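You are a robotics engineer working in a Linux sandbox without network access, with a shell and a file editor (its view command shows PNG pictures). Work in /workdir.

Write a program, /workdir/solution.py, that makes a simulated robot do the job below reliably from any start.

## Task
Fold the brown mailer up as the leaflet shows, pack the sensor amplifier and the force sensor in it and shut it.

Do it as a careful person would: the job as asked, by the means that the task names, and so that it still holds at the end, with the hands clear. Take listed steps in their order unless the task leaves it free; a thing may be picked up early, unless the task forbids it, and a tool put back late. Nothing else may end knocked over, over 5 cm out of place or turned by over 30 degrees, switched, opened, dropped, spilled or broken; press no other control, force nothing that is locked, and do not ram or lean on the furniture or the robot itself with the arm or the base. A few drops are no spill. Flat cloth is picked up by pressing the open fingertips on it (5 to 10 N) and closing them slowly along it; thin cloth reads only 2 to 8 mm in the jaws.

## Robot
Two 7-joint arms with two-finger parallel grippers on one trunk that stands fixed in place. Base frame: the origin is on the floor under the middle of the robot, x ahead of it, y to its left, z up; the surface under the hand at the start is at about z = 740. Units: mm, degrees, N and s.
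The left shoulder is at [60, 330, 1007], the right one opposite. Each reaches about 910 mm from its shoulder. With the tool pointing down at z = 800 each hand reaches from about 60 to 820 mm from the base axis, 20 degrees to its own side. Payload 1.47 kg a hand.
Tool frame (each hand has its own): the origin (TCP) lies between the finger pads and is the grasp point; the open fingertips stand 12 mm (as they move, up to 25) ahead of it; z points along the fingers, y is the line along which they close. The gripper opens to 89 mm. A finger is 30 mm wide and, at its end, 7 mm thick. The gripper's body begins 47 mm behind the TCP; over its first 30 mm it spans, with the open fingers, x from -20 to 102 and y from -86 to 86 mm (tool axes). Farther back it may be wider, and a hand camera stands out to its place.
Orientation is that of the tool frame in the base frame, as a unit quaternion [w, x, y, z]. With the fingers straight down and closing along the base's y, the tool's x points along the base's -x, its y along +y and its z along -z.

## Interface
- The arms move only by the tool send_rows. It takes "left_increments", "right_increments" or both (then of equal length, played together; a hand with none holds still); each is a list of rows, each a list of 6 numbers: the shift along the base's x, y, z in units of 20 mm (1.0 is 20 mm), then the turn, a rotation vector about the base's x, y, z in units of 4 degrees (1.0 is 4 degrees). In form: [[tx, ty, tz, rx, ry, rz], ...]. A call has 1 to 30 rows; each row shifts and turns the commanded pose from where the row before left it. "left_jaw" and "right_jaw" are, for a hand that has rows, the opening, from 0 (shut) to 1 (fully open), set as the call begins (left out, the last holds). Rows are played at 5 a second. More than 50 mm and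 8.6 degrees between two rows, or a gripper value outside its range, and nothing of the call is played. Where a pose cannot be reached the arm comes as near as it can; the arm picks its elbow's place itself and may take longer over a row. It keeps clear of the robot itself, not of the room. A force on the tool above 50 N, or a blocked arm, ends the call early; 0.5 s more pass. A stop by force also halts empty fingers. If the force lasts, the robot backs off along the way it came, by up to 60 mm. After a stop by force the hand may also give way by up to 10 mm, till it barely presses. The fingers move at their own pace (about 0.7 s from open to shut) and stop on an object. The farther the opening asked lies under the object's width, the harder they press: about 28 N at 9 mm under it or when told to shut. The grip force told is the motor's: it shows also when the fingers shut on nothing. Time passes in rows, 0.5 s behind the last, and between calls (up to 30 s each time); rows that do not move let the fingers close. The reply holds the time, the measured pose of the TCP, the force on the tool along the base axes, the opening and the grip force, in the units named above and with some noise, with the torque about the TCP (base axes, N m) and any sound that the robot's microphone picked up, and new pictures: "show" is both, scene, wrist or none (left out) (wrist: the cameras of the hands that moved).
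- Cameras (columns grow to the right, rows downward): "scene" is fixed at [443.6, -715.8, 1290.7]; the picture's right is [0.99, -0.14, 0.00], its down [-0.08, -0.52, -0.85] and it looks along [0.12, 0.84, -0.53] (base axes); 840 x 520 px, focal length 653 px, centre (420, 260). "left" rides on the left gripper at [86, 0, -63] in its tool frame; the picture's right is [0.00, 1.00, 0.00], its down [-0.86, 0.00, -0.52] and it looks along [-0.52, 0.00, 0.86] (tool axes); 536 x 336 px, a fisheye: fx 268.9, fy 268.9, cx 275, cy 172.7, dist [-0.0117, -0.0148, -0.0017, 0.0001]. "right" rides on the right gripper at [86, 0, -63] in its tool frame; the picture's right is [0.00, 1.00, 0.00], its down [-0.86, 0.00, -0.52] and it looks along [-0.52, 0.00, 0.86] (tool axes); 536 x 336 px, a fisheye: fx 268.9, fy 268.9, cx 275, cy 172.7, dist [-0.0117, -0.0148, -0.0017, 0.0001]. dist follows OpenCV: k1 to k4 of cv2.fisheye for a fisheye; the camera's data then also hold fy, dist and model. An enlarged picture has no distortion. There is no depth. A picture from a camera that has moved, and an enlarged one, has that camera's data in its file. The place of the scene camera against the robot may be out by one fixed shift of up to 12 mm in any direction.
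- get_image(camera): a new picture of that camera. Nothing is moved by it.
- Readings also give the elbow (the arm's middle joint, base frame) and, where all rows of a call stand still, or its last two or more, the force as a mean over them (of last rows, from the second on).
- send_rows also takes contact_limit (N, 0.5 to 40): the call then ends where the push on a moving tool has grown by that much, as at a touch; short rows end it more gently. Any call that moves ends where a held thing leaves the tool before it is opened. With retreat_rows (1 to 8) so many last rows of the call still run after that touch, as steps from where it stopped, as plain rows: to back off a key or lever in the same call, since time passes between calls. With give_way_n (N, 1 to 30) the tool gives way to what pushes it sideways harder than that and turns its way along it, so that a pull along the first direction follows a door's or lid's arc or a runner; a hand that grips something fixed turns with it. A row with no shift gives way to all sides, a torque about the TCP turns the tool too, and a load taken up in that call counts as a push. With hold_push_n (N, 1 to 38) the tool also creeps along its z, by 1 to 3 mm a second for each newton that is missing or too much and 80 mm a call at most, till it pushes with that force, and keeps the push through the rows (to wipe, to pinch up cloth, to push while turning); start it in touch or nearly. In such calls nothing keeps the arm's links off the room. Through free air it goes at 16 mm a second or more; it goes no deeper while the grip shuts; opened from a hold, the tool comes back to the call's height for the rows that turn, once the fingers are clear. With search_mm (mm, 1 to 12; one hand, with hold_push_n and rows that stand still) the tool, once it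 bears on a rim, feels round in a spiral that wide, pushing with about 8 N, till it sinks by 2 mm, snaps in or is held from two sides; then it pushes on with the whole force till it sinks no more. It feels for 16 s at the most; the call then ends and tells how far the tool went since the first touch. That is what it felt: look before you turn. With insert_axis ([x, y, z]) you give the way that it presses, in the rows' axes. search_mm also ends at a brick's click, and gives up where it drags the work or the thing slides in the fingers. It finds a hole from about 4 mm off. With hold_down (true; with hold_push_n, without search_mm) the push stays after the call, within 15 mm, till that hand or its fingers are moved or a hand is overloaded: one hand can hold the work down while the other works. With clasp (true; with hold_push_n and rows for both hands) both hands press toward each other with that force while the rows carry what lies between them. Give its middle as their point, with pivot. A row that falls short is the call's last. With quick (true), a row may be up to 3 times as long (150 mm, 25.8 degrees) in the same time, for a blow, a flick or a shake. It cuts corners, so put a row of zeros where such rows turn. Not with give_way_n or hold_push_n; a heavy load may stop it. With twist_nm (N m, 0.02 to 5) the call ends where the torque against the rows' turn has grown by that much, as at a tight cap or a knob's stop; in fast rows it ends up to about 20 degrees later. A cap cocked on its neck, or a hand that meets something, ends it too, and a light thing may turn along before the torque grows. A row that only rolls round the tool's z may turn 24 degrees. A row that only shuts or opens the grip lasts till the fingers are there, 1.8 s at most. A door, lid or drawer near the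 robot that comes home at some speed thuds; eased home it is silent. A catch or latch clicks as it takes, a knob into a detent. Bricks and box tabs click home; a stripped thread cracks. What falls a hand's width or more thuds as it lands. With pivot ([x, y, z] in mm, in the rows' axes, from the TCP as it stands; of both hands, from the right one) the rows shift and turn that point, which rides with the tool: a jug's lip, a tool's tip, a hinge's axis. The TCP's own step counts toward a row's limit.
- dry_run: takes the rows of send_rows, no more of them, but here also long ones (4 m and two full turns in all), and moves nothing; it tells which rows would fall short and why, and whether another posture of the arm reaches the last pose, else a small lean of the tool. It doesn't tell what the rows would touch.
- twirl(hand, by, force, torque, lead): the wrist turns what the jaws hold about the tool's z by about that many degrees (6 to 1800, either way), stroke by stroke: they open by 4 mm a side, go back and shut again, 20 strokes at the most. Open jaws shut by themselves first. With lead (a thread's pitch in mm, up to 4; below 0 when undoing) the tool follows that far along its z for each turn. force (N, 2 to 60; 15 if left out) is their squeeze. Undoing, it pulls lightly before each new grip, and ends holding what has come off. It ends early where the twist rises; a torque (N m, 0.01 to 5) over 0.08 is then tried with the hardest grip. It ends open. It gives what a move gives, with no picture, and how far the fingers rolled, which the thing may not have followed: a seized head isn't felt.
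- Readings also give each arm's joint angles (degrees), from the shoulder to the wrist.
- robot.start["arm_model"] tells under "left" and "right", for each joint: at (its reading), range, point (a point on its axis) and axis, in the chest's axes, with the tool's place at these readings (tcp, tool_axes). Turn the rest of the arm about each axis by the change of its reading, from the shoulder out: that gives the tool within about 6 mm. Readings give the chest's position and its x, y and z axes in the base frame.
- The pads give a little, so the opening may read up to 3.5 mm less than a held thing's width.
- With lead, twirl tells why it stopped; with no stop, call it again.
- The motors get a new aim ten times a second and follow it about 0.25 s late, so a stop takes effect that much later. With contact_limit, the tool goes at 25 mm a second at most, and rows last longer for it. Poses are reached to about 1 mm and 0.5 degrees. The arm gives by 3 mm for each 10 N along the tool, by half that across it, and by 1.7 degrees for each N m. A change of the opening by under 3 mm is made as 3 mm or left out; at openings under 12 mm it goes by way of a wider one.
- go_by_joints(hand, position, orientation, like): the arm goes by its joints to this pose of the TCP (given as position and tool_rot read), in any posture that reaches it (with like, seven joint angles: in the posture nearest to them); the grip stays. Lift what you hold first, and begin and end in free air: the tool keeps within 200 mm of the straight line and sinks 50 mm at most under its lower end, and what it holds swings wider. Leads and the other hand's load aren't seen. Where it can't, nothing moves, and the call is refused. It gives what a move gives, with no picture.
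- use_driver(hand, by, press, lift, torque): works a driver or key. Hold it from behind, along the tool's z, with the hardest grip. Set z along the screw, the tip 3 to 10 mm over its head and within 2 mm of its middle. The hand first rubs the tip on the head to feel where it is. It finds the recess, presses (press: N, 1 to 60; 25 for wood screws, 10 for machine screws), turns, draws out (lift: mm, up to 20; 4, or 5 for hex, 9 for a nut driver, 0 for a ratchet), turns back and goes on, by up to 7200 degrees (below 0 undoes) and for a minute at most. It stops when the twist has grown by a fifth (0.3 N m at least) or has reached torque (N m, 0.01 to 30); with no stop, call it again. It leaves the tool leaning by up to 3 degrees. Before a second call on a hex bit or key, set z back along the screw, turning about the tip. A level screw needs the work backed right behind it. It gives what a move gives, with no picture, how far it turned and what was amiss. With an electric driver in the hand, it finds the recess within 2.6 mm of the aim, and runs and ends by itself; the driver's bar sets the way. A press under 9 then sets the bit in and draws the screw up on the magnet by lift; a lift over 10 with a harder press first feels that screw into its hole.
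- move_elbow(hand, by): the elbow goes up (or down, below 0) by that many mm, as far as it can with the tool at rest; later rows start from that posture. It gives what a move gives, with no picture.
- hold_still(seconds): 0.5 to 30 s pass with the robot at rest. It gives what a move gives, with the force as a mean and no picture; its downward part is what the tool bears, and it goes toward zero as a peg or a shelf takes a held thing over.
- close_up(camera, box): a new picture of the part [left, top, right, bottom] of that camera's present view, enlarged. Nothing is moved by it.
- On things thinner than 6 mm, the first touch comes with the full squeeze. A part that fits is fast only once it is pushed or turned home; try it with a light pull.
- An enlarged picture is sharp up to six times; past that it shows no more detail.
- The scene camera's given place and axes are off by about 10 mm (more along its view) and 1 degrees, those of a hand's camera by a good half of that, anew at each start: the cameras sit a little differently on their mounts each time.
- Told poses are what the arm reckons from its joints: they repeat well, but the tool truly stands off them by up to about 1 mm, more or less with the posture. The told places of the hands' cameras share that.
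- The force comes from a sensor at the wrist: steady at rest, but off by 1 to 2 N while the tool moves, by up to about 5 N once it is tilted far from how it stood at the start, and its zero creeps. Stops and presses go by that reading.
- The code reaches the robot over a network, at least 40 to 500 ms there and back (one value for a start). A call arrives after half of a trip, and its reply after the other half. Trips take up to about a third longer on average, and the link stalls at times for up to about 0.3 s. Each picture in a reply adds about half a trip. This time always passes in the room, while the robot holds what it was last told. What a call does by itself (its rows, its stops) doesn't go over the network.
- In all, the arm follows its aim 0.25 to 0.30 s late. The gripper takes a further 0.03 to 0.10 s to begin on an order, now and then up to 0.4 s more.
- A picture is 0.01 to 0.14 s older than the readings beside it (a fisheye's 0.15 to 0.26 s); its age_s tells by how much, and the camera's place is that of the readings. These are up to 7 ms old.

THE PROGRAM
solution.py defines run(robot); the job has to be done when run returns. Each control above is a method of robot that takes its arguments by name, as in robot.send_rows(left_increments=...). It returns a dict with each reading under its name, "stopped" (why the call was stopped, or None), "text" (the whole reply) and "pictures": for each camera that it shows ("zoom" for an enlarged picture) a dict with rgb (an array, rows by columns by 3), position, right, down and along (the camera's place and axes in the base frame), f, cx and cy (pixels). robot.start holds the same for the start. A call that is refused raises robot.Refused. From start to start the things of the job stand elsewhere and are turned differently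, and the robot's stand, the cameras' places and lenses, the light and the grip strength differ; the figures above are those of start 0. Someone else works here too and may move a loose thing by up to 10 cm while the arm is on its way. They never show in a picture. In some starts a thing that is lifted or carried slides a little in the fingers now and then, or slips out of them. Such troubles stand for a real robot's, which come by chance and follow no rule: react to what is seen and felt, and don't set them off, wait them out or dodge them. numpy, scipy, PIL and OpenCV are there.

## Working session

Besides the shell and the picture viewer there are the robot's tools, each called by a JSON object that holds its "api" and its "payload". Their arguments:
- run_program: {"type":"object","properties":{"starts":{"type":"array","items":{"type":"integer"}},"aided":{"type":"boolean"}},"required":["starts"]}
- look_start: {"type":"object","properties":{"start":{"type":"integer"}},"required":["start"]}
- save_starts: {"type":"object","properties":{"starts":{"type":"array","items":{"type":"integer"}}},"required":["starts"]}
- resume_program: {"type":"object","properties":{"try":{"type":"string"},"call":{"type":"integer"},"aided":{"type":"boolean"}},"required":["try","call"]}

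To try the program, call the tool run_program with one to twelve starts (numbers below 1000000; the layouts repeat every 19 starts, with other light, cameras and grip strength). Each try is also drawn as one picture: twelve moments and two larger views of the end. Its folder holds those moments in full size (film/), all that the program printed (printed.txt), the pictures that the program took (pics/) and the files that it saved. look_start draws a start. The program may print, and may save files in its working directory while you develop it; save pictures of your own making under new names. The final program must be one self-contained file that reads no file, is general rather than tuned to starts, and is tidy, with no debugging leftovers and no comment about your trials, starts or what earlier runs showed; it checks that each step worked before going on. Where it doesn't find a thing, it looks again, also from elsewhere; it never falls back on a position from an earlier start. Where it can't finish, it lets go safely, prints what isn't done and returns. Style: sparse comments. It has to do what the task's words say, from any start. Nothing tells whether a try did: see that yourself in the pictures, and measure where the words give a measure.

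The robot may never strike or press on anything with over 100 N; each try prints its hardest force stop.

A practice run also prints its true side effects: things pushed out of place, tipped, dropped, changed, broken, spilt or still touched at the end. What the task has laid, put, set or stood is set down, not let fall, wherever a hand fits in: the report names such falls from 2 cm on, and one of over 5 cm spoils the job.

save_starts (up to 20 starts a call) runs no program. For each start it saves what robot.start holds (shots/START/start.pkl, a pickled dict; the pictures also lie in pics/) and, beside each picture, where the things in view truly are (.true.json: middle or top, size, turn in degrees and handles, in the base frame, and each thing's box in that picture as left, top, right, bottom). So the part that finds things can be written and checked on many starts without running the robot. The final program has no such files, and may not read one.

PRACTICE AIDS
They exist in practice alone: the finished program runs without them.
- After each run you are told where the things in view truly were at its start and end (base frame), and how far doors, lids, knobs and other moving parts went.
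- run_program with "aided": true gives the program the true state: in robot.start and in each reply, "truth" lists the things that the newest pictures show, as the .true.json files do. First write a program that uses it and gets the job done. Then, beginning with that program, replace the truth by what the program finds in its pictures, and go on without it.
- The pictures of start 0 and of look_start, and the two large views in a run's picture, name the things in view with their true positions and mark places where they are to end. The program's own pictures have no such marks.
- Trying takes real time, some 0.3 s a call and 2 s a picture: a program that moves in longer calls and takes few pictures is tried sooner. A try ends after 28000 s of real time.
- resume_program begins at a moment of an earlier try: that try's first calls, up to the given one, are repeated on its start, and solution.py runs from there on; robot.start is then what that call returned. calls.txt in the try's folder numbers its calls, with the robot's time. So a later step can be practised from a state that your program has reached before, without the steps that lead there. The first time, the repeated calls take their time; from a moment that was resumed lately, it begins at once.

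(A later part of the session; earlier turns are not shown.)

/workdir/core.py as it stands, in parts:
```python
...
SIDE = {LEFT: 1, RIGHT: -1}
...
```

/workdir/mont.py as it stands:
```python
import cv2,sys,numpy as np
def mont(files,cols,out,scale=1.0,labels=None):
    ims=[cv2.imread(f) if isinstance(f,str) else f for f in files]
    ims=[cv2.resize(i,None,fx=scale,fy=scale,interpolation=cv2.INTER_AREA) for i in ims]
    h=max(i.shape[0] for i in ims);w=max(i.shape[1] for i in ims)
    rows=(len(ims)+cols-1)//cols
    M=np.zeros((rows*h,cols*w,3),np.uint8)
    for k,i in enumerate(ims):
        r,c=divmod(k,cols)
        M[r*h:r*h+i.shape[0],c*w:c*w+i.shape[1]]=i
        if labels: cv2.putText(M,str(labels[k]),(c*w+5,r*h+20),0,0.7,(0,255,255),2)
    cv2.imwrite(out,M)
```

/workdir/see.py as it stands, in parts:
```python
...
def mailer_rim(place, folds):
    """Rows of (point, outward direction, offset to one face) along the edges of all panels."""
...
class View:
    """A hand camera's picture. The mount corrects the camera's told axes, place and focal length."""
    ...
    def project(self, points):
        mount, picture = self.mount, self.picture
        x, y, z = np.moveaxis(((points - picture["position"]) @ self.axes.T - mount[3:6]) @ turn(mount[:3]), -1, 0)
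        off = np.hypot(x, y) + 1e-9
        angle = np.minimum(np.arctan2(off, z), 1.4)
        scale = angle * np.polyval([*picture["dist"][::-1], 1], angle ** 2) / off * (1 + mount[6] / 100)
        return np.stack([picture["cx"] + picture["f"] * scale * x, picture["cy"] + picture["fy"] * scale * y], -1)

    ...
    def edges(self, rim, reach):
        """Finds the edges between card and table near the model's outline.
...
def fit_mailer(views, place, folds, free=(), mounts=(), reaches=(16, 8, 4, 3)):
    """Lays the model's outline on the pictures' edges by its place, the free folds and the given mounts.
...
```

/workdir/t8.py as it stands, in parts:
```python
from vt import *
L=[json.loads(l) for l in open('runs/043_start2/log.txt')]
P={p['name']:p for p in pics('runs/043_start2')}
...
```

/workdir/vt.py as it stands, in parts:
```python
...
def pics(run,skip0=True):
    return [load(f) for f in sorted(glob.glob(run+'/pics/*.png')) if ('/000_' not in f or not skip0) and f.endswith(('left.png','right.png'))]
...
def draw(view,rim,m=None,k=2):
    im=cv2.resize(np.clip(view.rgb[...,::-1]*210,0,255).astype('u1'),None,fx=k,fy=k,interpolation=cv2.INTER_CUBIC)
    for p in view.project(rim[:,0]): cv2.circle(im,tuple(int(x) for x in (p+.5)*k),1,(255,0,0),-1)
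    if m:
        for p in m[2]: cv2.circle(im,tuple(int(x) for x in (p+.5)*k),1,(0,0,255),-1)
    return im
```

{"api": "run_program", "payload": {"starts": [9,13,17,18], "aided": true}}

```text
start 9: the program ran to its end; ended at 425 s after 239 calls; force stops 0; side effects: mailer front is still touched; picture: runs/045_start9/film.png
truly, at the start (base frame, mm): brown mailer middle [535.0, -211.0, 741.0], turned -105.0 degrees; sensor amplifier middle [718.0, 46.0, 748.0], turned 23.0 degrees; brown mailer inside top [539.0, -213.0, 742.0], turned -105.0 degrees; force sensor middle [734.0, -313.0, 751.0], turned -38.0 degrees; holder base middle [578.0, 450.0, 806.0], turned -90.0 degrees; brown mailer right front ear middle [439.0, -287.0, 741.0], turned to 0.0 degrees (shut 90.0, open 0.0); brown mailer right wall top middle [498.0, -348.0, 741.0], turned to -0.0 degrees (shut 90.0, open 0.0); brown mailer right inner wall middle [490.0, -377.0, 741.0], turned to -0.0 degrees (shut 90.0, open 0.0); brown mailer right outer wall middle [506.0, -318.0, 741.0], turned to 0.0 degrees (shut 90.0, open 0.0); brown mailer front wall middle [463.0, -192.0, 741.0], turned to 0.0 degrees (shut 90.0, open 0.0); brown mailer right back ear middle [580.0, -326.0, 741.0], turned to 0.0 degrees (shut 90.0, open 0.0); brown mailer back wall middle [608.0, -231.0, 741.0], turned to 0.0 degrees (shut 90.0, open 0.0); end cap middle [623.0, 305.0, 747.0], turned -90.0 degrees; holder leaflet middle [837.0, 450.0, 873.0], turned -90.0 degrees; brown mailer right lid wing middle [654.0, -342.0, 741.0], turned to 0.0 degrees (shut 90.0, open 0.0); red bridge middle [528.0, 280.0, 745.0], turned -75.0 degrees
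truly, at the end (base frame, mm): brown mailer middle [466.0, -54.0, 741.0], turned -91.0 degrees; sensor amplifier middle [720.0, 75.0, 748.0], turned 0.0 degrees; brown mailer inside top [470.0, -54.0, 742.0], turned -91.0 degrees; force sensor middle [695.0, -193.0, 749.0], turned -51.0 degrees; brown mailer right front ear middle [416.0, -151.0, 768.0], turned to -1.2 degrees (shut 90.0, open 0.0); brown mailer front wall middle [418.0, -53.0, 770.0], turned to 87.0 degrees (shut 90.0, open 0.0); brown mailer right outer wall middle [464.0, -164.0, 741.0], turned to 0.1 degrees (shut 90.0, open 0.0); brown mailer right wall top middle [463.0, -195.0, 741.0], turned to 0.1 degrees (shut 90.0, open 0.0); brown mailer right back ear middle [519.0, -153.0, 767.0], turned to 0.3 degrees (shut 90.0, open 0.0); brown mailer back wall middle [521.0, -54.0, 769.0], turned to 71.7 degrees (shut 90.0, open 0.0); brown mailer left lid wing middle [546.0, 39.0, 839.0], turned to -0.2 degrees (shut 90.0, open 0.0); brown mailer right lid wing middle [543.0, -149.0, 839.0], turned to 0.1 degrees (shut 90.0, open 0.0); brown mailer right inner wall middle [463.0, -225.0, 741.0], turned to 0.1 degrees (shut 90.0, open 0.0); brown mailer lid middle [544.0, -55.0, 839.0], turned to -0.6 degrees (shut 90.0, open 0.0); brown mailer left front ear middle [419.0, 45.0, 768.0], turned to -1.2 degrees (shut 90.0, open 0.0); brown mailer left back ear middle [522.0, 44.0, 767.0], turned to 0.1 degrees (shut 90.0, open 0.0)
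truly, parts that move: brown mailer right front ear turns from 90 (shut) to 0 (open) degrees: 0 at the start, -3.2 to 0.1 on the way, -1.2 at the end; brown mailer right wall top turns from 90 (shut) to 0 (open) degrees: -0 at the start, -0 to 0.1 on the way, 0.1 at the end; brown mailer right inner wall turns from 90 (shut) to 0 (open) degrees: -0 at the start, -0 to 0.1 on the way, 0.1 at the end; brown mailer right outer wall turns from 90 (shut) to 0 (open) degrees: 0 at the start, -3.2 to 0.7 on the way, 0.1 at the end; brown mailer front wall turns from 90 (shut) to 0 (open) degrees: 0 at the start, -32.5 to 140.5 on the way, 87 at the end; brown mailer right back ear turns from 90 (shut) to 0 (open) degrees: 0 at the start, 0 to 0.3 on the way, 0.3 at the end; brown mailer back wall turns from 90 (shut) to 0 (open) degrees: 0 at the start, -0.1 to 89.4 on the way, 71.7 at the end; brown mailer right lid wing turns from 90 (shut) to 0 (open) degrees: 0 at the start, 0 to 0.1 on the way, 0.1 at the end
5.6  23.2] [710.  75.   0.]
    sensor [714.1  42.2  23.6] [-3.9 -3.8  0.6]
    held [-4.4 -2.4  0. ] (array([6., 0.]), 0)
  #32 row 7 (left hand): the force on the tool changed by as much as was asked; the commanded pose now li
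   set L [ 98.3 323.2 8.2] F[-0. 0.1 0.3] w42.0
    sensor [719.8  74.5   0. ] [-0.2 -0.5  0. ]
    force  [ 737. -314.    0.] [ 3. -1.  0.]
#53 [ 536.6 -212.   -15. ] err [ 1.5 -0.6  0.3] q0.69 
    sensor [719.7  74.5 180. ] [-0.3 -0.5  0. ]
    force  [ 698.  -237.5    0. ] [ 1.  -2.5  0. ]
#79 [ 498.2 -134.5  -14.7] err [ 1.1 -0.5  0.3] q0.73 
  #85 row 4 (right hand): the held thing left the tool
    sensor [719.   75.2   0. ] [-1.   0.2  0. ]
    force  [ 666.5 -152.     0. ] [ 1.5 -1.   0. ]
#106 [463.8 -55.  -13.6] err [ 0.3 -0.3  0.4] q0.85 
  #112 row 7 (right hand): the held thing left the tool
  #114 row 2 (right hand): the held thing left the tool
    sensor [719.  73.   0.] [-1. -2.  0.]
    force  [ 689. -137.    0.] [ 2. -2.  0.]
#134 [477.3 -62.5  -7.2] err [ 0.8 -0.5  0.5] q0.74 
    park force sensor [ 689. -137.    0.] [ 700. -195.    0.]
    force  [ 691.8 -135.8    0. ] [ 4.8 -0.8  0. ]
  #143 row 2 (right hand): the held thing left the tool
    force  [ 692.2 -137.     0. ] [4.2 0.  0. ]
    held [1.2 1.2 0. ] (array([-4.,  2.]), 0)
  #159 row 7 (right hand): the force on the tool changed by as much as was asked; the commanded pose now l
   set R [ 238.1 -102.7 6.3] F[-0.2 -0.2 -0.7] w49.5
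    sensor [719.7  74.5 180. ] [-0.3 -0.5  0. ]
    force  [ 695.  -192.5    0. ] [0.  0.5 0. ]
#180 [477.2 -62.6  -7.2] err [ 0.7 -0.6  0.5] q0.76 
== 1 raise_walls #183 t306 gap 91 slack 42
#190 [479.3 -62.8  -7.3] err [1.1 0.7 0.5] q0.84 
   up L [ 26.6 -26.3 8.4] F[-3. 1.8 27.3] w0.0 R [-76.7 -40.7 23.7] F[-5.2 -1.5 0.3] w40.8
   up L [ 27.5 -26.6 8.5] F[-1.7 1.2 26.6] w0.0 R [-30.2 -39.9 43. ] F[-1.2 -0.7 -0.6] w40.0
   pinch R [-44. -39.4 31.8] F[2.7 1.3 0.4] w2.0
#210 [469.3 -58.1   0.4] err [ 0.1 -0.3  0.3] q0.93 front 91/90
  !! #215 ['right'] astray [array([1.9, 0.3, 6.1])]
   swing L [174.6 99.2 11. ] F[-2.6 1.2 19.3] w0.0 R [134.3 -39.9 86. ] F[3.8 0.1 8.7] w2.0
#223 [468.1 -61.3   0.3] err [ 0.2 -1.7  0.2] q0.90 back 71/71 lid 1/-1
     front 90
  !! #228 ['right'] astray [array([-2. , -0.5, -6.4])]
   front L [ 16.3 124.6 11.7] F[-4.1 2.2 24. ] w0.0 R [ 2. 19.5 31.7] F[-1.3 0.1 1.2] w20.0
#237 [470.5 -61.5   1.6] err [-0.6 -1.4  0.4] q1.01 front 85/84 back 71/71 lid 1/-1
The mailer is folded, packed and shut.

start 13: the program ran to its end; ended at 342 s after 200 calls; force stops 0; side effects: mailer front is still touched; picture: runs/045_start13/film.png
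truly, at the start (base frame, mm): brown mailer middle [543.0, -50.0, 741.0], turned -55.0 degrees; sensor amplifier middle [538.0, 203.0, 748.0], turned -30.0 degrees; brown mailer inside top [547.0, -48.0, 742.0], turned -55.0 degrees; force sensor middle [700.0, -214.0, 750.0], turned -178.0 degrees; brown mailer left inner wall middle [445.0, 90.0, 741.0], turned to -0.0 degrees (shut 90.0, open 0.0); brown mailer left wall top middle [462.0, 65.0, 741.0], turned to -0.0 degrees (shut 90.0, open 0.0); brown mailer right front ear middle [540.0, -173.0, 741.0], turned to -0.0 degrees (shut 90.0, open 0.0); brown mailer left outer wall middle [480.0, 40.0, 741.0], turned to -0.0 degrees (shut 90.0, open 0.0); brown mailer left back ear middle [547.0, 72.0, 741.0], turned to 0.0 degrees (shut 90.0, open 0.0); brown mailer front wall middle [482.0, -93.0, 741.0], turned to -0.0 degrees (shut 90.0, open 0.0); brown mailer left front ear middle [427.0, -12.0, 741.0], turned to -0.0 degrees (shut 90.0, open 0.0); brown mailer left lid wing middle [612.0, 112.0, 741.0], turned to 0.0 degrees (shut 90.0, open 0.0); brown mailer right outer wall middle [607.0, -140.0, 741.0], turned to -0.0 degrees (shut 90.0, open 0.0); brown mailer right wall top middle [625.0, -166.0, 741.0], turned to -0.0 degrees (shut 90.0, open 0.0); brown mailer right inner wall middle [642.0, -191.0, 741.0], turned to -0.0 degrees (shut 90.0, open 0.0); brown mailer back wall middle [605.0, -7.0, 741.0], turned to 0.0 degrees (shut 90.0, open 0.0)
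truly, at the end (base frame, mm): brown mailer middle [469.0, -55.0, 741.0], turned -91.0 degrees; sensor amplifier middle [439.0, 320.0, 748.0], turned 180.0 degrees; brown mailer inside top [473.0, -55.0, 742.0], turned -91.0 degrees; force sensor middle [687.0, -265.0, 749.0], turned 172.0 degrees; brown mailer right front ear middle [420.0, -153.0, 768.0], turned to -1.1 degrees (shut 90.0, open 0.0); brown mailer front wall middle [422.0, -54.0, 770.0], turned to 87.1 degrees (shut 90.0, open 0.0); brown mailer right outer wall middle [467.0, -165.0, 741.0], turned to 0.1 degrees (shut 90.0, open 0.0); brown mailer right wall top middle [467.0, -196.0, 741.0], turned to 0.0 degrees (shut 90.0, open 0.0); brown mailer right back ear middle [522.0, -154.0, 767.0], turned to 0.1 degrees (shut 90.0, open 0.0); brown mailer back wall middle [524.0, -56.0, 769.0], turned to 71.6 degrees (shut 90.0, open 0.0); brown mailer left lid wing middle [549.0, 38.0, 839.0], turned to -0.0 degrees (shut 90.0, open 0.0); brown mailer right lid wing middle [546.0, -150.0, 839.0], turned to 0.2 degrees (shut 90.0, open 0.0); brown mailer right inner wall middle [467.0, -227.0, 741.0], turned to 0.0 degrees (shut 90.0, open 0.0); brown mailer lid middle [548.0, -56.0, 839.0], turned to -0.3 degrees (shut 90.0, open 0.0); brown mailer left front ear middle [423.0, 44.0, 768.0], turned to -1.1 degrees (shut 90.0, open 0.0); brown mailer left back ear middle [525.0, 42.0, 767.0], turned to 0.2 degrees (shut 90.0, open 0.0)
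truly, parts that move: brown mailer left inner wall turns from 90 (shut) to 0 (open) degrees: -0 at the start, -0 to -0 on the way, 0 at the end; brown mailer left wall top turns from 90 (shut) to 0 (open) degrees: -0 at the start, -0 to 2.1 on the way, 1.2 at the end; brown mailer right front ear turns from 90 (shut) to 0 (open) degrees: -0 at the start, -4.9 to 0.3 on the way, -1.1 at the end; brown mailer left outer wall turns from 90 (shut) to 0 (open) degrees: -0 at the start, -3 to 2.4 on the way, -0 at the end; brown mailer left back ear turns from 90 (shut) to 0 (open) degrees: 0 at the start, -1.5 to 0.4 on the way, 0.2 at the end; brown mailer front wall turns from 90 (shut) to 0 (open) degrees: -0 at the start, -35 to 142.1 on the way, 87.1 at the end; brown mailer left front ear turns from 90 (shut) to 0 (open) degrees: -0 at the start, -5.3 to 0.1 on the way, -1.1 at the end; brown mailer left lid wing turns from 90 (shut) to 0 (open) degrees: 0 at the start, -0.3 to 0.2 on the way, -0 at the end
== 0 lay_out #0 t0 gap 999 slack 999
    sensor [539.2 203.1 149. ] [ 1.2  0.1 -1. ]
    force  [ 701.  -216.5    0. ] [ 1.  -2.5  0. ]
#18 [544.6 -51.   34.9] err [ 1.2 -0.8 -0.2] q0.66 
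    park force sensor [ 701.  -216.5    0. ] [ 685. -265.    0.]
    force  [ 698.2 -213.7    0. ] [-1.8  0.3  0. ]
    held [-0.4  1.2  0. ] (array([2., 0.]), 2)
  #32 row 7 (right hand): the force on the tool changed by as much as was asked; the commanded pose now l
   set R [ -5.7 -257. 7.5] F[-0.1 -0. 0.3] w49.6
    sensor [539.4 203.1 149. ] [ 1.4  0.1 -1. ]
    force  [ 686. -266.    0.] [-1. -1.  0.]
#53 [544.4 -50.8  34.8] err [ 1.  -0.5 -0.3] q0.58 
    sensor [539.4 203.1 149. ] [ 1.4  0.1 -1. ]
    force  [ 687.5 -266.     0. ] [ 0.5 -1.   0. ]
#79 [469.7 -48.3  11.7] err [ 1.3 -0.4 -0.3] q0.82 
  #85 row 5 (right hand): the held thing left the tool
    sensor [539.3 203.2 149. ] [ 1.3  0.2 -1. ]
    force  [ 687.5 -266.     0. ] [ 0.5 -1.   0. ]
#106 [469.2 -59.1   0.3] err [ 1.2 -0.8 -0.1] q0.71 
    park sensor amplifier [539.3 203.2 149. ] [440. 320.   0.]
    sensor [538.1 202.  149. ] [ 0.1 -1.  -1. ]
    held [3.2 1.2 0. ] (array([2., 0.]), 0)
  #120 row 7 (left hand): the force on the tool changed by as much as was asked; the commanded pose now li
   set L [-29.3 379.3 9.2] F[-0.5 0. 1.4] w42.0
    sensor [440.7 320.5 180. ] [1.7 0.5 0. ]
    force  [ 687.5 -266.     0. ] [ 0.5 -1.   0. ]
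#141 [469.3 -59.1   0.3] err [ 1.3 -0.8 -0.1] q0.70 
== 1 raise_walls #144 t231 gap 91 slack 98
#151 [470.7 -60.9   0.4] err [ 0.6 -1.1  0.2] q0.84 
   up L [ 27. -25.8 8.9] F[-1.5 2.4 26.4] w0.0 R [-78.5 -40.5 22.8] F[-5.5 -0.3 0.2] w41.2
   up L [ 27.3 -25.9 8.8] F[-1.5 1.7 27.4] w0.0 R [-30.4 -39.4 43.2] F[-1. -0.6 0. ] w40.5
   pinch R [-45.5 -40.1 31.2] F[-1.5 -0.5 0.2] w2.0
#171 [473.3 -56.3   0. ] err [ 2.3 -1.3  0. ] q0.95 front 90/90
   swing L [173.8 99.6 11.5] F[-1.4 0.8 19.4] w0.0 R [133.3 -40. 84.8] F[ 1.5 -0.7 6. ] w2.0
#184 [475.7 -57.    0.2] err [ 1.7 -1.   0.2] q0.93 back 73/72 lid -1/-0
     front 90
   front L [ 16.6 123.6 11.9] F[-2.9 0.5 23.9] w0.0 R [ 1.2 19.6 31.9] F[-0.4 -0.3 2.6] w20.0
#198 [476.8 -57.4   1.2] err [ 1.8 -0.8  0.1] q1.06 front 84/84 back 73/72 lid -1/-0
The mailer is folded, packed and shut.

start 17: the program ran to its end; ended at 427 s after 206 calls; force stops 0; side effects: mailer front is still touched; picture: runs/045_start17/film.png
truly, at the start (base frame, mm): brown mailer middle [517.0, 63.0, 741.0], turned -96.0 degrees; sensor amplifier middle [739.0, 337.0, 748.0], turned -39.0 degrees; brown mailer inside top [521.0, 63.0, 742.0], turned -96.0 degrees; force sensor middle [666.0, -116.0, 749.0], turned 62.0 degrees; brown mailer right wall top middle [503.0, -78.0, 741.0], turned to -0.0 degrees (shut 90.0, open 0.0); brown mailer right inner wall middle [500.0, -108.0, 741.0], turned to -0.0 degrees (shut 90.0, open 0.0); brown mailer right front ear middle [435.0, -28.0, 741.0], turned to -0.0 degrees (shut 90.0, open 0.0); brown mailer right outer wall middle [506.0, -46.0, 741.0], turned to -0.0 degrees (shut 90.0, open 0.0); brown mailer right back ear middle [580.0, -42.0, 741.0], turned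 to 0.0 degrees (shut 90.0, open 0.0); brown mailer front wall middle [443.0, 70.0, 741.0], turned to 0.0 degrees (shut 90.0, open 0.0); brown mailer back wall middle [592.0, 56.0, 741.0], turned to -0.0 degrees (shut 90.0, open 0.0); brown mailer right lid wing middle [657.0, -45.0, 741.0], turned to 0.0 degrees (shut 90.0, open 0.0); brown mailer lid middle [665.0, 48.0, 741.0], turned to -0.0 degrees (shut 90.0, open 0.0); brown mailer left front ear middle [454.0, 168.0, 741.0], turned to -0.0 degrees (shut 90.0, open 0.0); brown mailer left outer wall middle [528.0, 173.0, 741.0], turned to -0.0 degrees (shut 90.0, open 0.0); brown mailer left back ear middle [600.0, 154.0, 741.0], turned to 0.0 degrees (shut 90.0, open 0.0)
truly, at the end (base frame, mm): brown mailer middle [469.0, -56.0, 741.0], turned -90.0 degrees; sensor amplifier middle [470.0, 336.0, 748.0], turned -180.0 degrees; brown mailer inside top [473.0, -56.0, 742.0], turned -90.0 degrees; force sensor middle [692.0, -164.0, 749.0], turned 41.0 degrees; brown mailer right front ear middle [421.0, -154.0, 768.0], turned to -1.1 degrees (shut 90.0, open 0.0); brown mailer front wall middle [422.0, -56.0, 770.0], turned to 87.0 degrees (shut 90.0, open 0.0); brown mailer right outer wall middle [469.0, -166.0, 741.0], turned to 0.0 degrees (shut 90.0, open 0.0); brown mailer right wall top middle [469.0, -197.0, 741.0], turned to 0.0 degrees (shut 90.0, open 0.0); brown mailer right back ear middle [523.0, -154.0, 767.0], turned to 0.1 degrees (shut 90.0, open 0.0); brown mailer back wall middle [524.0, -56.0, 769.0], turned to 71.6 degrees (shut 90.0, open 0.0); brown mailer left lid wing middle [548.0, 38.0, 839.0], turned to 0.0 degrees (shut 90.0, open 0.0); brown mailer right lid wing middle [548.0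, -150.0, 839.0], turned to 0.3 degrees (shut 90.0, open 0.0); brown mailer right inner wall middle [469.0, -228.0, 741.0], turned to 0.1 degrees (shut 90.0, open 0.0); brown mailer lid middle [548.0, -56.0, 839.0], turned to -0.1 degrees (shut 90.0, open 0.0); brown mailer left front ear middle [422.0, 43.0, 768.0], turned to -1.1 degrees (shut 90.0, open 0.0); brown mailer left back ear middle [524.0, 42.0, 767.0], turned to 0.2 degrees (shut 90.0, open 0.0)
truly, parts that move: brown mailer right wall top turns from 90 (shut) to 0 (open) degrees: -0 at the start, -0 to -0 on the way, 0 at the end; brown mailer right inner wall turns from 90 (shut) to 0 (open) degrees: -0 at the start, -0 to 0.1 on the way, 0.1 at the end; brown mailer right front ear turns from 90 (shut) to 0 (open) degrees: -0 at the start, -5.4 to 0.1 on the way, -1.1 at the end; brown mailer right outer wall turns from 90 (shut) to 0 (open) degrees: -0 at the start, -2.9 to 0.7 on the way, 0 at the end; brown mailer right back ear turns from 90 (shut) to 0 (open) degrees: 0 at the start, 0 to 0.1 on the way, 0.1 at the end; brown mailer front wall turns from 90 (shut) to 0 (open) degrees: 0 at the start, -33.9 to 142.6 on the way, 87 at the end; brown mailer back wall turns from 90 (shut) to 0 (open) degrees: -0 at the start, -0 to 89.5 on the way, 71.6 at the end; brown mailer right lid wing turns from 90 (shut) to 0 (open) degrees: 0 at the start, 0 to 0.4 on the way, 0.3 at the end
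== 0 lay_out #0 t0 gap 999 slack 999
    sensor [739.1 337.2 141.3] [0.1 0.2 0.3]
    force  [ 666.5 -116.     0. ] [0.5 0.  0. ]
#18 [518.1  63.1  -5.6] err [ 1.1 -0.1  0.2] q0.93 
    park force sensor [ 666.5 -116.     0. ] [ 690. -165.    0.]
    force  [ 667.7 -118.8    0. ] [ 1.7 -2.8  0. ]
    held [-2.  -2.8  0. ] (array([-1.,  0.]), 0)
  #32 row 7 (right hand): the force on the tool changed by as much as was asked; the commanded pose now l
   set R [ 196.5 -209.4 8.1] F[ 0.4 0.1 -0.4] w49.9
    sensor [738.7 337.1 141.3] [-0.3  0.1  0.3]
    force  [ 692. -164.    0.] [0. 0. 0.]
#53 [517.9  63.3  -5.6] err [0.9 0.2 0.2] q0.94 
    sensor [738.  336.5 141.3] [-1.  -0.5  0.3]
    force  [ 692. -164.    0.] [0. 0. 0.]
#79 [472.  -27.    3.1] err [0.7 0.3 0. ] q0.95 
    sensor [738.2 336.4 141.3] [-0.8 -0.6  0.3]
    force  [ 692. -164.    0.] [0. 0. 0.]
#105 [476.6 -60.6   0.8] err [ 0.6  0.  -0. ] q0.94 
    park sensor amplifier [738.2 336.4 141.3] [470. 335.   0.]
    sensor [739.  337.2 141. ] [0.  0.2 0. ]
    held [0.8 3.2 0. ] (array([1., 0.]), 0)
  #119 row 7 (left hand): the force on the tool changed by as much as was asked; the commanded pose now li
   set L [ -1.5 396. 7.9] F[-0.2 0.2 0.8] w42.1
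    sensor [470.  334.8   0. ] [ 0.  -1.2  0. ]
    force  [ 692. -164.    0.] [0. 0. 0.]
#140 [476.6 -60.7   0.8] err [ 0.6 -0.  -0. ] q0.94 
== 1 raise_walls #143 t284 gap 91 slack 31
#150 [479.3 -62.6   0.7] err [ 1.4 -0.2 -0.1] q0.94 
  #154 row 2 (right hand): the held thing left the tool
   up L [ 25. -25.1 8.5] F[-3.1 2.1 26.7] w0.0 R [-76.7 -40.1 21.7] F[ 0.2 -0.1 -0.3] w40.0
   up L [ 25.7 -25.2 8.4] F[-1.4 1.7 25.9] w0.0 R [-79.2 -41.9 21.1] F[-5. 1.2 -0.7] w40.7
   up L [ 26.1 -25.5 8.5] F[-1.6 1.2 27.4] w0.0 R [-30.1 -39.4 43.5] F[-1.1 -0.7 -0.7] w40.0
   pinch R [-45.5 -39.6 31.2] F[-0.2 -0.2 -0.3] w2.1
#177 [471.7 -55.9   0.5] err [1.  0.5 0.3] q0.94 front 89/89
   swing L [174. 98.9 11. ] F[-2.5 0.4 20.2] w0.0 R [133.6 -41.1 85.2] F[ 1.5 -0.6 5.1] w2.1
#190 [472.8 -57.6   0.7] err [0.9 0.5 0.7] q0.97 back 73/72 lid -1/-0
     front 90
   front L [ 16.3 124.5 11.7] F[-3.5 0.4 24.2] w0.0 R [ 1.8 20.1 31.7] F[0. 0.6 2.1] w20.0
#204 [473.1 -57.3   1. ] err [0.3 0.8 0. ] q1.13 front 85/85 back 72/72 lid -0/-0
The mailer is folded, packed and shut.

start 18: the program ran to its end; ended at 315 s after 190 calls; force stops 0; side effects: mailer front is still touched; picture: runs/045_start18/film.png
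truly, at the start (base frame, mm): brown mailer middle [481.0, -159.0, 741.0], turned -55.0 degrees; sensor amplifier middle [522.0, 115.0, 748.0], turned 167.0 degrees; brown mailer inside top [485.0, -157.0, 742.0], turned -55.0 degrees; force sensor middle [650.0, -327.0, 749.0], turned 60.0 degrees; brown mailer right front ear middle [477.0, -282.0, 741.0], turned to -0.0 degrees (shut 90.0, open 0.0); brown mailer right outer wall middle [544.0, -250.0, 741.0], turned to -0.0 degrees (shut 90.0, open 0.0); brown mailer right wall top middle [562.0, -276.0, 741.0], turned to -0.0 degrees (shut 90.0, open 0.0); brown mailer front wall middle [420.0, -202.0, 741.0], turned to 0.0 degrees (shut 90.0, open 0.0); brown mailer right inner wall middle [579.0, -301.0, 741.0], turned to -0.0 degrees (shut 90.0, open 0.0); brown mailer left inner wall middle [384.0, -18.0, 741.0], turned to -0.0 degrees (shut 90.0, open 0.0); brown mailer left lid wing middle [551.0, 3.0, 741.0], turned to 0.0 degrees (shut 90.0, open 0.0); brown mailer left back ear middle [486.0, -37.0, 741.0], turned to 0.0 degrees (shut 90.0, open 0.0); brown mailer left wall top middle [401.0, -43.0, 741.0], turned to -0.0 degrees (shut 90.0, open 0.0); brown mailer left outer wall middle [419.0, -69.0, 741.0], turned to -0.0 degrees (shut 90.0, open 0.0); red bridge middle [478.0, 280.0, 745.0], turned -75.0 degrees; end cap middle [573.0, 250.0, 747.0], turned -90.0 degrees
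truly, at the end (base frame, mm): brown mailer middle [468.0, -55.0, 741.0], turned -91.0 degrees; brown mailer inside top [472.0, -55.0, 742.0], turned -91.0 degrees; force sensor middle [670.0, -320.0, 749.0], turned 59.0 degrees; brown mailer right front ear middle [418.0, -152.0, 768.0], turned to -1.1 degrees (shut 90.0, open 0.0); brown mailer front wall middle [420.0, -54.0, 770.0], turned to 86.9 degrees (shut 90.0, open 0.0); brown mailer right outer wall middle [466.0, -165.0, 741.0], turned to 0.1 degrees (shut 90.0, open 0.0); brown mailer left lid wing middle [548.0, 38.0, 839.0], turned to -0.0 degrees (shut 90.0, open 0.0); brown mailer right wall top middle [465.0, -196.0, 741.0], turned to 0.0 degrees (shut 90.0, open 0.0); brown mailer right back ear middle [521.0, -154.0, 767.0], turned to 0.1 degrees (shut 90.0, open 0.0); brown mailer back wall middle [523.0, -55.0, 769.0], turned to 71.8 degrees (shut 90.0, open 0.0); brown mailer right lid wing middle [544.0, -150.0, 839.0], turned to 0.2 degrees (shut 90.0, open 0.0); brown mailer right inner wall middle [465.0, -226.0, 741.0], turned to 0.0 degrees (shut 90.0, open 0.0); brown mailer lid middle [546.0, -56.0, 839.0], turned to -0.3 degrees (shut 90.0, open 0.0); brown mailer left front ear middle [421.0, 44.0, 768.0], turned to -1.1 degrees (shut 90.0, open 0.0); brown mailer left back ear middle [524.0, 43.0, 767.0], turned to 0.1 degrees (shut 90.0, open 0.0); brown mailer left inner wall middle [470.0, 117.0, 742.0], turned to 0.0 degrees (shut 90.0, open 0.0)
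truly, parts that move: brown mailer right front ear turns from 90 (shut) to 0 (open) degrees: -0 at the start, -4.6 to 0.4 on the way, -1.1 at the end; brown mailer right outer wall turns from 90 (shut) to 0 (open) degrees: -0 at the start, -3.2 to 0.7 on the way, 0.1 at the end; brown mailer right wall top turns from 90 (shut) to 0 (open) degrees: -0 at the start, -0 to -0 on the way, 0 at the end; brown mailer front wall turns from 90 (shut) to 0 (open) degrees: 0 at the start, -34.4 to 141.9 on the way, 86.9 at the end; brown mailer right inner wall turns from 90 (shut) to 0 (open) degrees: -0 at the start, -0 to -0 on the way, 0 at the end; brown mailer left inner wall turns from 90 (shut) to 0 (open) degrees: -0 at the start, -0 to -0 on the way, 0 at the end; brown mailer left lid wing turns from 90 (shut) to 0 (open) degrees: 0 at the start, -0.3 to 0.3 on the way, -0 at the end; brown mailer left back ear turns from 90 (shut) to 0 (open) degrees: 0 at the start, -1 to 0.3 on the way, 0.1 at the end
== 0 lay_out #0 t0 gap 999 slack 999
    sensor [522.5 113.7 166. ] [ 0.5 -1.3 -1. ]
    force  [ 648.5 -326.     0. ] [-1.5  1.   0. ]
#18 [ 481.4 -159.9   34.7] err [ 0.3 -0.4 -0.2] q1.00 
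    park sensor amplifier [522.5 113.7 166. ] [425. 385.   0.]
    sensor [523.9 115.3 166. ] [ 1.9  0.3 -1. ]
    held [ 0.8 -0.4  0. ] (array([-1., -1.]), 1)
  #32 row 7 (left hand): the force on the tool changed by as much as was asked; the commanded pose now li
   set L [263.7 479.9 7.9] F[-0.1 -0.2 0.3] w41.9
    sensor [424.2 385.    0. ] [1.2 0.  0. ]
    force  [ 648.5 -326.     0. ] [-1.5  1.   0. ]
#53 [ 481.3 -159.8   34.6] err [ 0.2 -0.3 -0.3] q1.00 
    sensor [424.2 385.    0. ] [1.2 0.  0. ]
    force  [ 648.5 -326.     0. ] [-1.5  1.   0. ]
#79 [467.1 -54.1   5.8] err [ 0.1 -0.5 -0. ] q0.91 
    park force sensor [ 648.5 -326.     0. ] [ 665. -320.    0.]
    force  [ 647.3 -326.4    0. ] [-2.7  0.6  0. ]
    held [-2.8  1.2  0. ] (array([2., 1.]), 1)
  #93 row 7 (right hand): the force on the tool changed by as much as was asked; the commanded pose now l
   set R [ 173.8 -285. 7.8] F[ 0.9 -0.2 -0.4] w50.2
    sensor [424.2 385.    0. ] [1.2 0.  0. ]
    force  [ 669.5 -320.     0. ] [-0.5  0.   0. ]
#114 [467.1 -54.2   5.8] err [ 0.1 -0.5 -0.1] q0.93 
== 1 raise_walls #117 t182 gap 91 slack 98
#124 [468.1 -55.5   5.9] err [-0.9  0.1  0.1] q0.82 
   up L [ 27. -25.8 8.6] F[-1.2 3.1 26.9] w0.0 R [-76. -40.4 23.8] F[-5.5 0.5 0.3] w41.2
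  #134 row 3 (right hand): the held thing left the tool
   up L [ 29.4 -25.8 8.5] F[ 0.3 3. 27.8] w0.0 R [-31.5 -40.3 41.6] F[ 0.5 -0.1 -0.3] w39.6
   pinch R [-46.3 -39.7 31.2] F[ 0.6 -0.1 -0.4] w0.0
   up L [ 29.5 -26. 8.5] F[ 1.2 2.4 27.4] w0.0 R [-73.9 -40.1 22.4] F[-4.6 0.8 0.2] w40.9
  gap #151 row 6 12 ['right']
   up L [ 29.6 -26.2 8.5] F[ 1. 2.3 27.4] w0.0 R [-26.1 -39.6 43.8] F[-1.1 -0.5 0.6] w39.9
   pinch R [-43. -39.7 31.3] F[3.5 0.3 0. ] w2.0
#161 [473.  -58.4  -0.1] err [ 1.3 -1.2  0.1] q0.95 front 89/90
   swing L [174.2 99.4 11.2] F[-1.2 0.7 19.2] w0.0 R [133.6 -38.7 84.7] F[2. 2.1 6.1] w2.0
#174 [475.1 -60.8  -0.1] err [ 1.2 -0.7 -0.1] q0.91 back 73/72 lid -1/-0
     front 90
   front L [ 16.9 124. 11.8] F[-3.1 1.1 25.2] w0.0 R [ 2.1 19.8 31.8] F[-0.1 0.2 2.2] w20.1
#188 [477.  -61.5   1.1] err [ 0.9 -0.9  0. ] q1.06 front 85/84 back 72/72 lid -1/-0
The mailer is folded, packed and shut.
```

```bash
cd /workdir && cat > t9.py <<'E'
from vt import *
import sys
for run in sys.argv[1:]:
    L=[json.loads(l) for l in open(run+'/log.txt')]
    P=pics(run)
    print(run)
    for l in L[:5]:
        if not l['folds'] and len(l['angles'])>0: print(np.array(l['mounts']['left']),np.array(l['mounts']['right']))
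    M={h:np.zeros(7) for h in SIDE};V=[View(p,M[p['hand']]) for p in P[:8]]
    t=np.array(L[0]['true']);pl,_,q=fit_mailer(V,t,{},mounts=list(M.values()))
    for k in range(2):
        print('refit',pl-t,q,*M.values());pl,_,q=fit_mailer(V,pl,{},mounts=list(M.values()),reaches=(3,3))
    rim=mailer_rim(pl,{});ims=[]
    for v in V:
        m=v.edges(rim,4);rows,face,px,n,tot=m
        r=((v.project(rim[rows,0]+face*rim[rows,2])-px)*n).sum(1)
        print('  ',v.picture['name'],len(rows),tot,'mean %.2f mad %.2f'%(r.mean(),np.median(np.abs(r))),end=';');ims.append(draw(v,rim,m,1))
    print()
    cv2.imwrite('v/a.png',np.vstack([np.hstack(ims[:4]),np.hstack(ims[4:])]))
E
python3 t9.py runs/045_start13 runs/045_start9
```

```text
runs/045_start13
[-0.37 -0.32  0.34  5.89  0.07  1.42 -0.1 ] [-0.87 -0.26  0.08  0.48 -2.31 -3.59 -0.29]
[-0.38 -0.33  0.43  5.7  -0.03  1.61 -0.13] [-0.9  -0.25  0.16  0.38 -2.71 -3.88 -0.25]
[-0.35 -0.28  0.4   5.58  0.18  1.51 -0.11] [-0.89 -0.26  0.06  0.28 -2.35 -3.56 -0.32]
[-0.3  -0.3   0.35  5.94  0.45  1.51 -0.08] [-0.87 -0.18 -0.02  0.1  -2.   -3.43 -0.25]
[-0.34 -0.29  0.34  5.92  0.23  1.6  -0.1 ] [-0.89 -0.2  -0.02  0.37 -2.19 -3.68 -0.22]
refit [ 1.24 -0.78 -0.24] 0.6684491978609626 [-0.37 -0.32  0.34  5.89  0.07  1.42 -0.1 ] [-0.87 -0.26  0.08  0.48 -2.31 -3.59 -0.29]
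refit [ 1.23 -0.68 -0.26] 0.6 [-0.39 -0.31  0.35  5.78 -0.01  1.45 -0.11] [-0.84 -0.16  0.11 -0.04 -2.23 -3.56 -0.2 ]
   006_left 356 359 mean -0.11 mad 0.18;   007_right 342 341 mean -0.12 mad 0.26;   010_left 253 255 mean -0.23 mad 0.46;   011_right 249 245 mean -0.01 mad 0.22;   015_left 320 314 mean -0.24 mad 0.44;   016_right 353 350 mean 0.14 mad 0.37;   020_left 166 161 mean 0.14 mad 0.25;   021_right 187 187 mean -0.06 mad 1.65;
runs/045_start9
[-0.49  0.59 -1.02  0.66 -3.73  1.03 -0.12] [-0.06  0.37 -0.18 -0.84  4.01  8.71 -0.05]
[-0.49  0.61 -1.04  0.35 -3.69  1.51 -0.18] [ 0.02  0.34 -0.17 -0.69  4.32  8.46 -0.01]
[-0.41  0.39 -0.92  1.88 -3.22  2.49 -0.22] [ 0.11  0.45 -0.24 -1.3   4.82  8.23 -0.01]
[-0.4   0.22 -0.87  4.01 -2.65  2.36 -0.2 ] [ 0.3   0.5  -0.24 -1.67  6.03  8.62 -0.09]
[-0.45  0.37 -0.85  2.08 -2.96  3.25 -0.3 ] [ 0.18  0.47 -0.21 -1.54  5.43  8.15 -0.  ]
refit [ 1.6  -0.68  0.26] 0.696969696969697 [-0.48  0.59 -1.02  0.66 -3.72  1.03 -0.12] [-0.06  0.37 -0.18 -0.84  4.01  8.71 -0.05]
refit [ 1.71 -0.6   0.18] 0.4878048780487805 [-0.25  0.58 -0.97  0.3  -2.    3.45 -0.42] [-0.09  0.35 -0.12 -0.73  3.88  8.74 -0.06]
   006_left 345 329 mean 0.20 mad 0.26;   007_right 343 352 mean 0.05 mad 0.15;   011_left 208 199 mean 0.32 mad 0.24;   012_right 232 243 mean 0.02 mad 0.41;   016_left 242 245 mean 0.28 mad 0.30;   017_right 225 225 mean -0.32 mad 0.34;   021_left 115 163 mean -0.60 mad 1.11;   022_right 240 225 mean 0.03 mad 0.16;
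```

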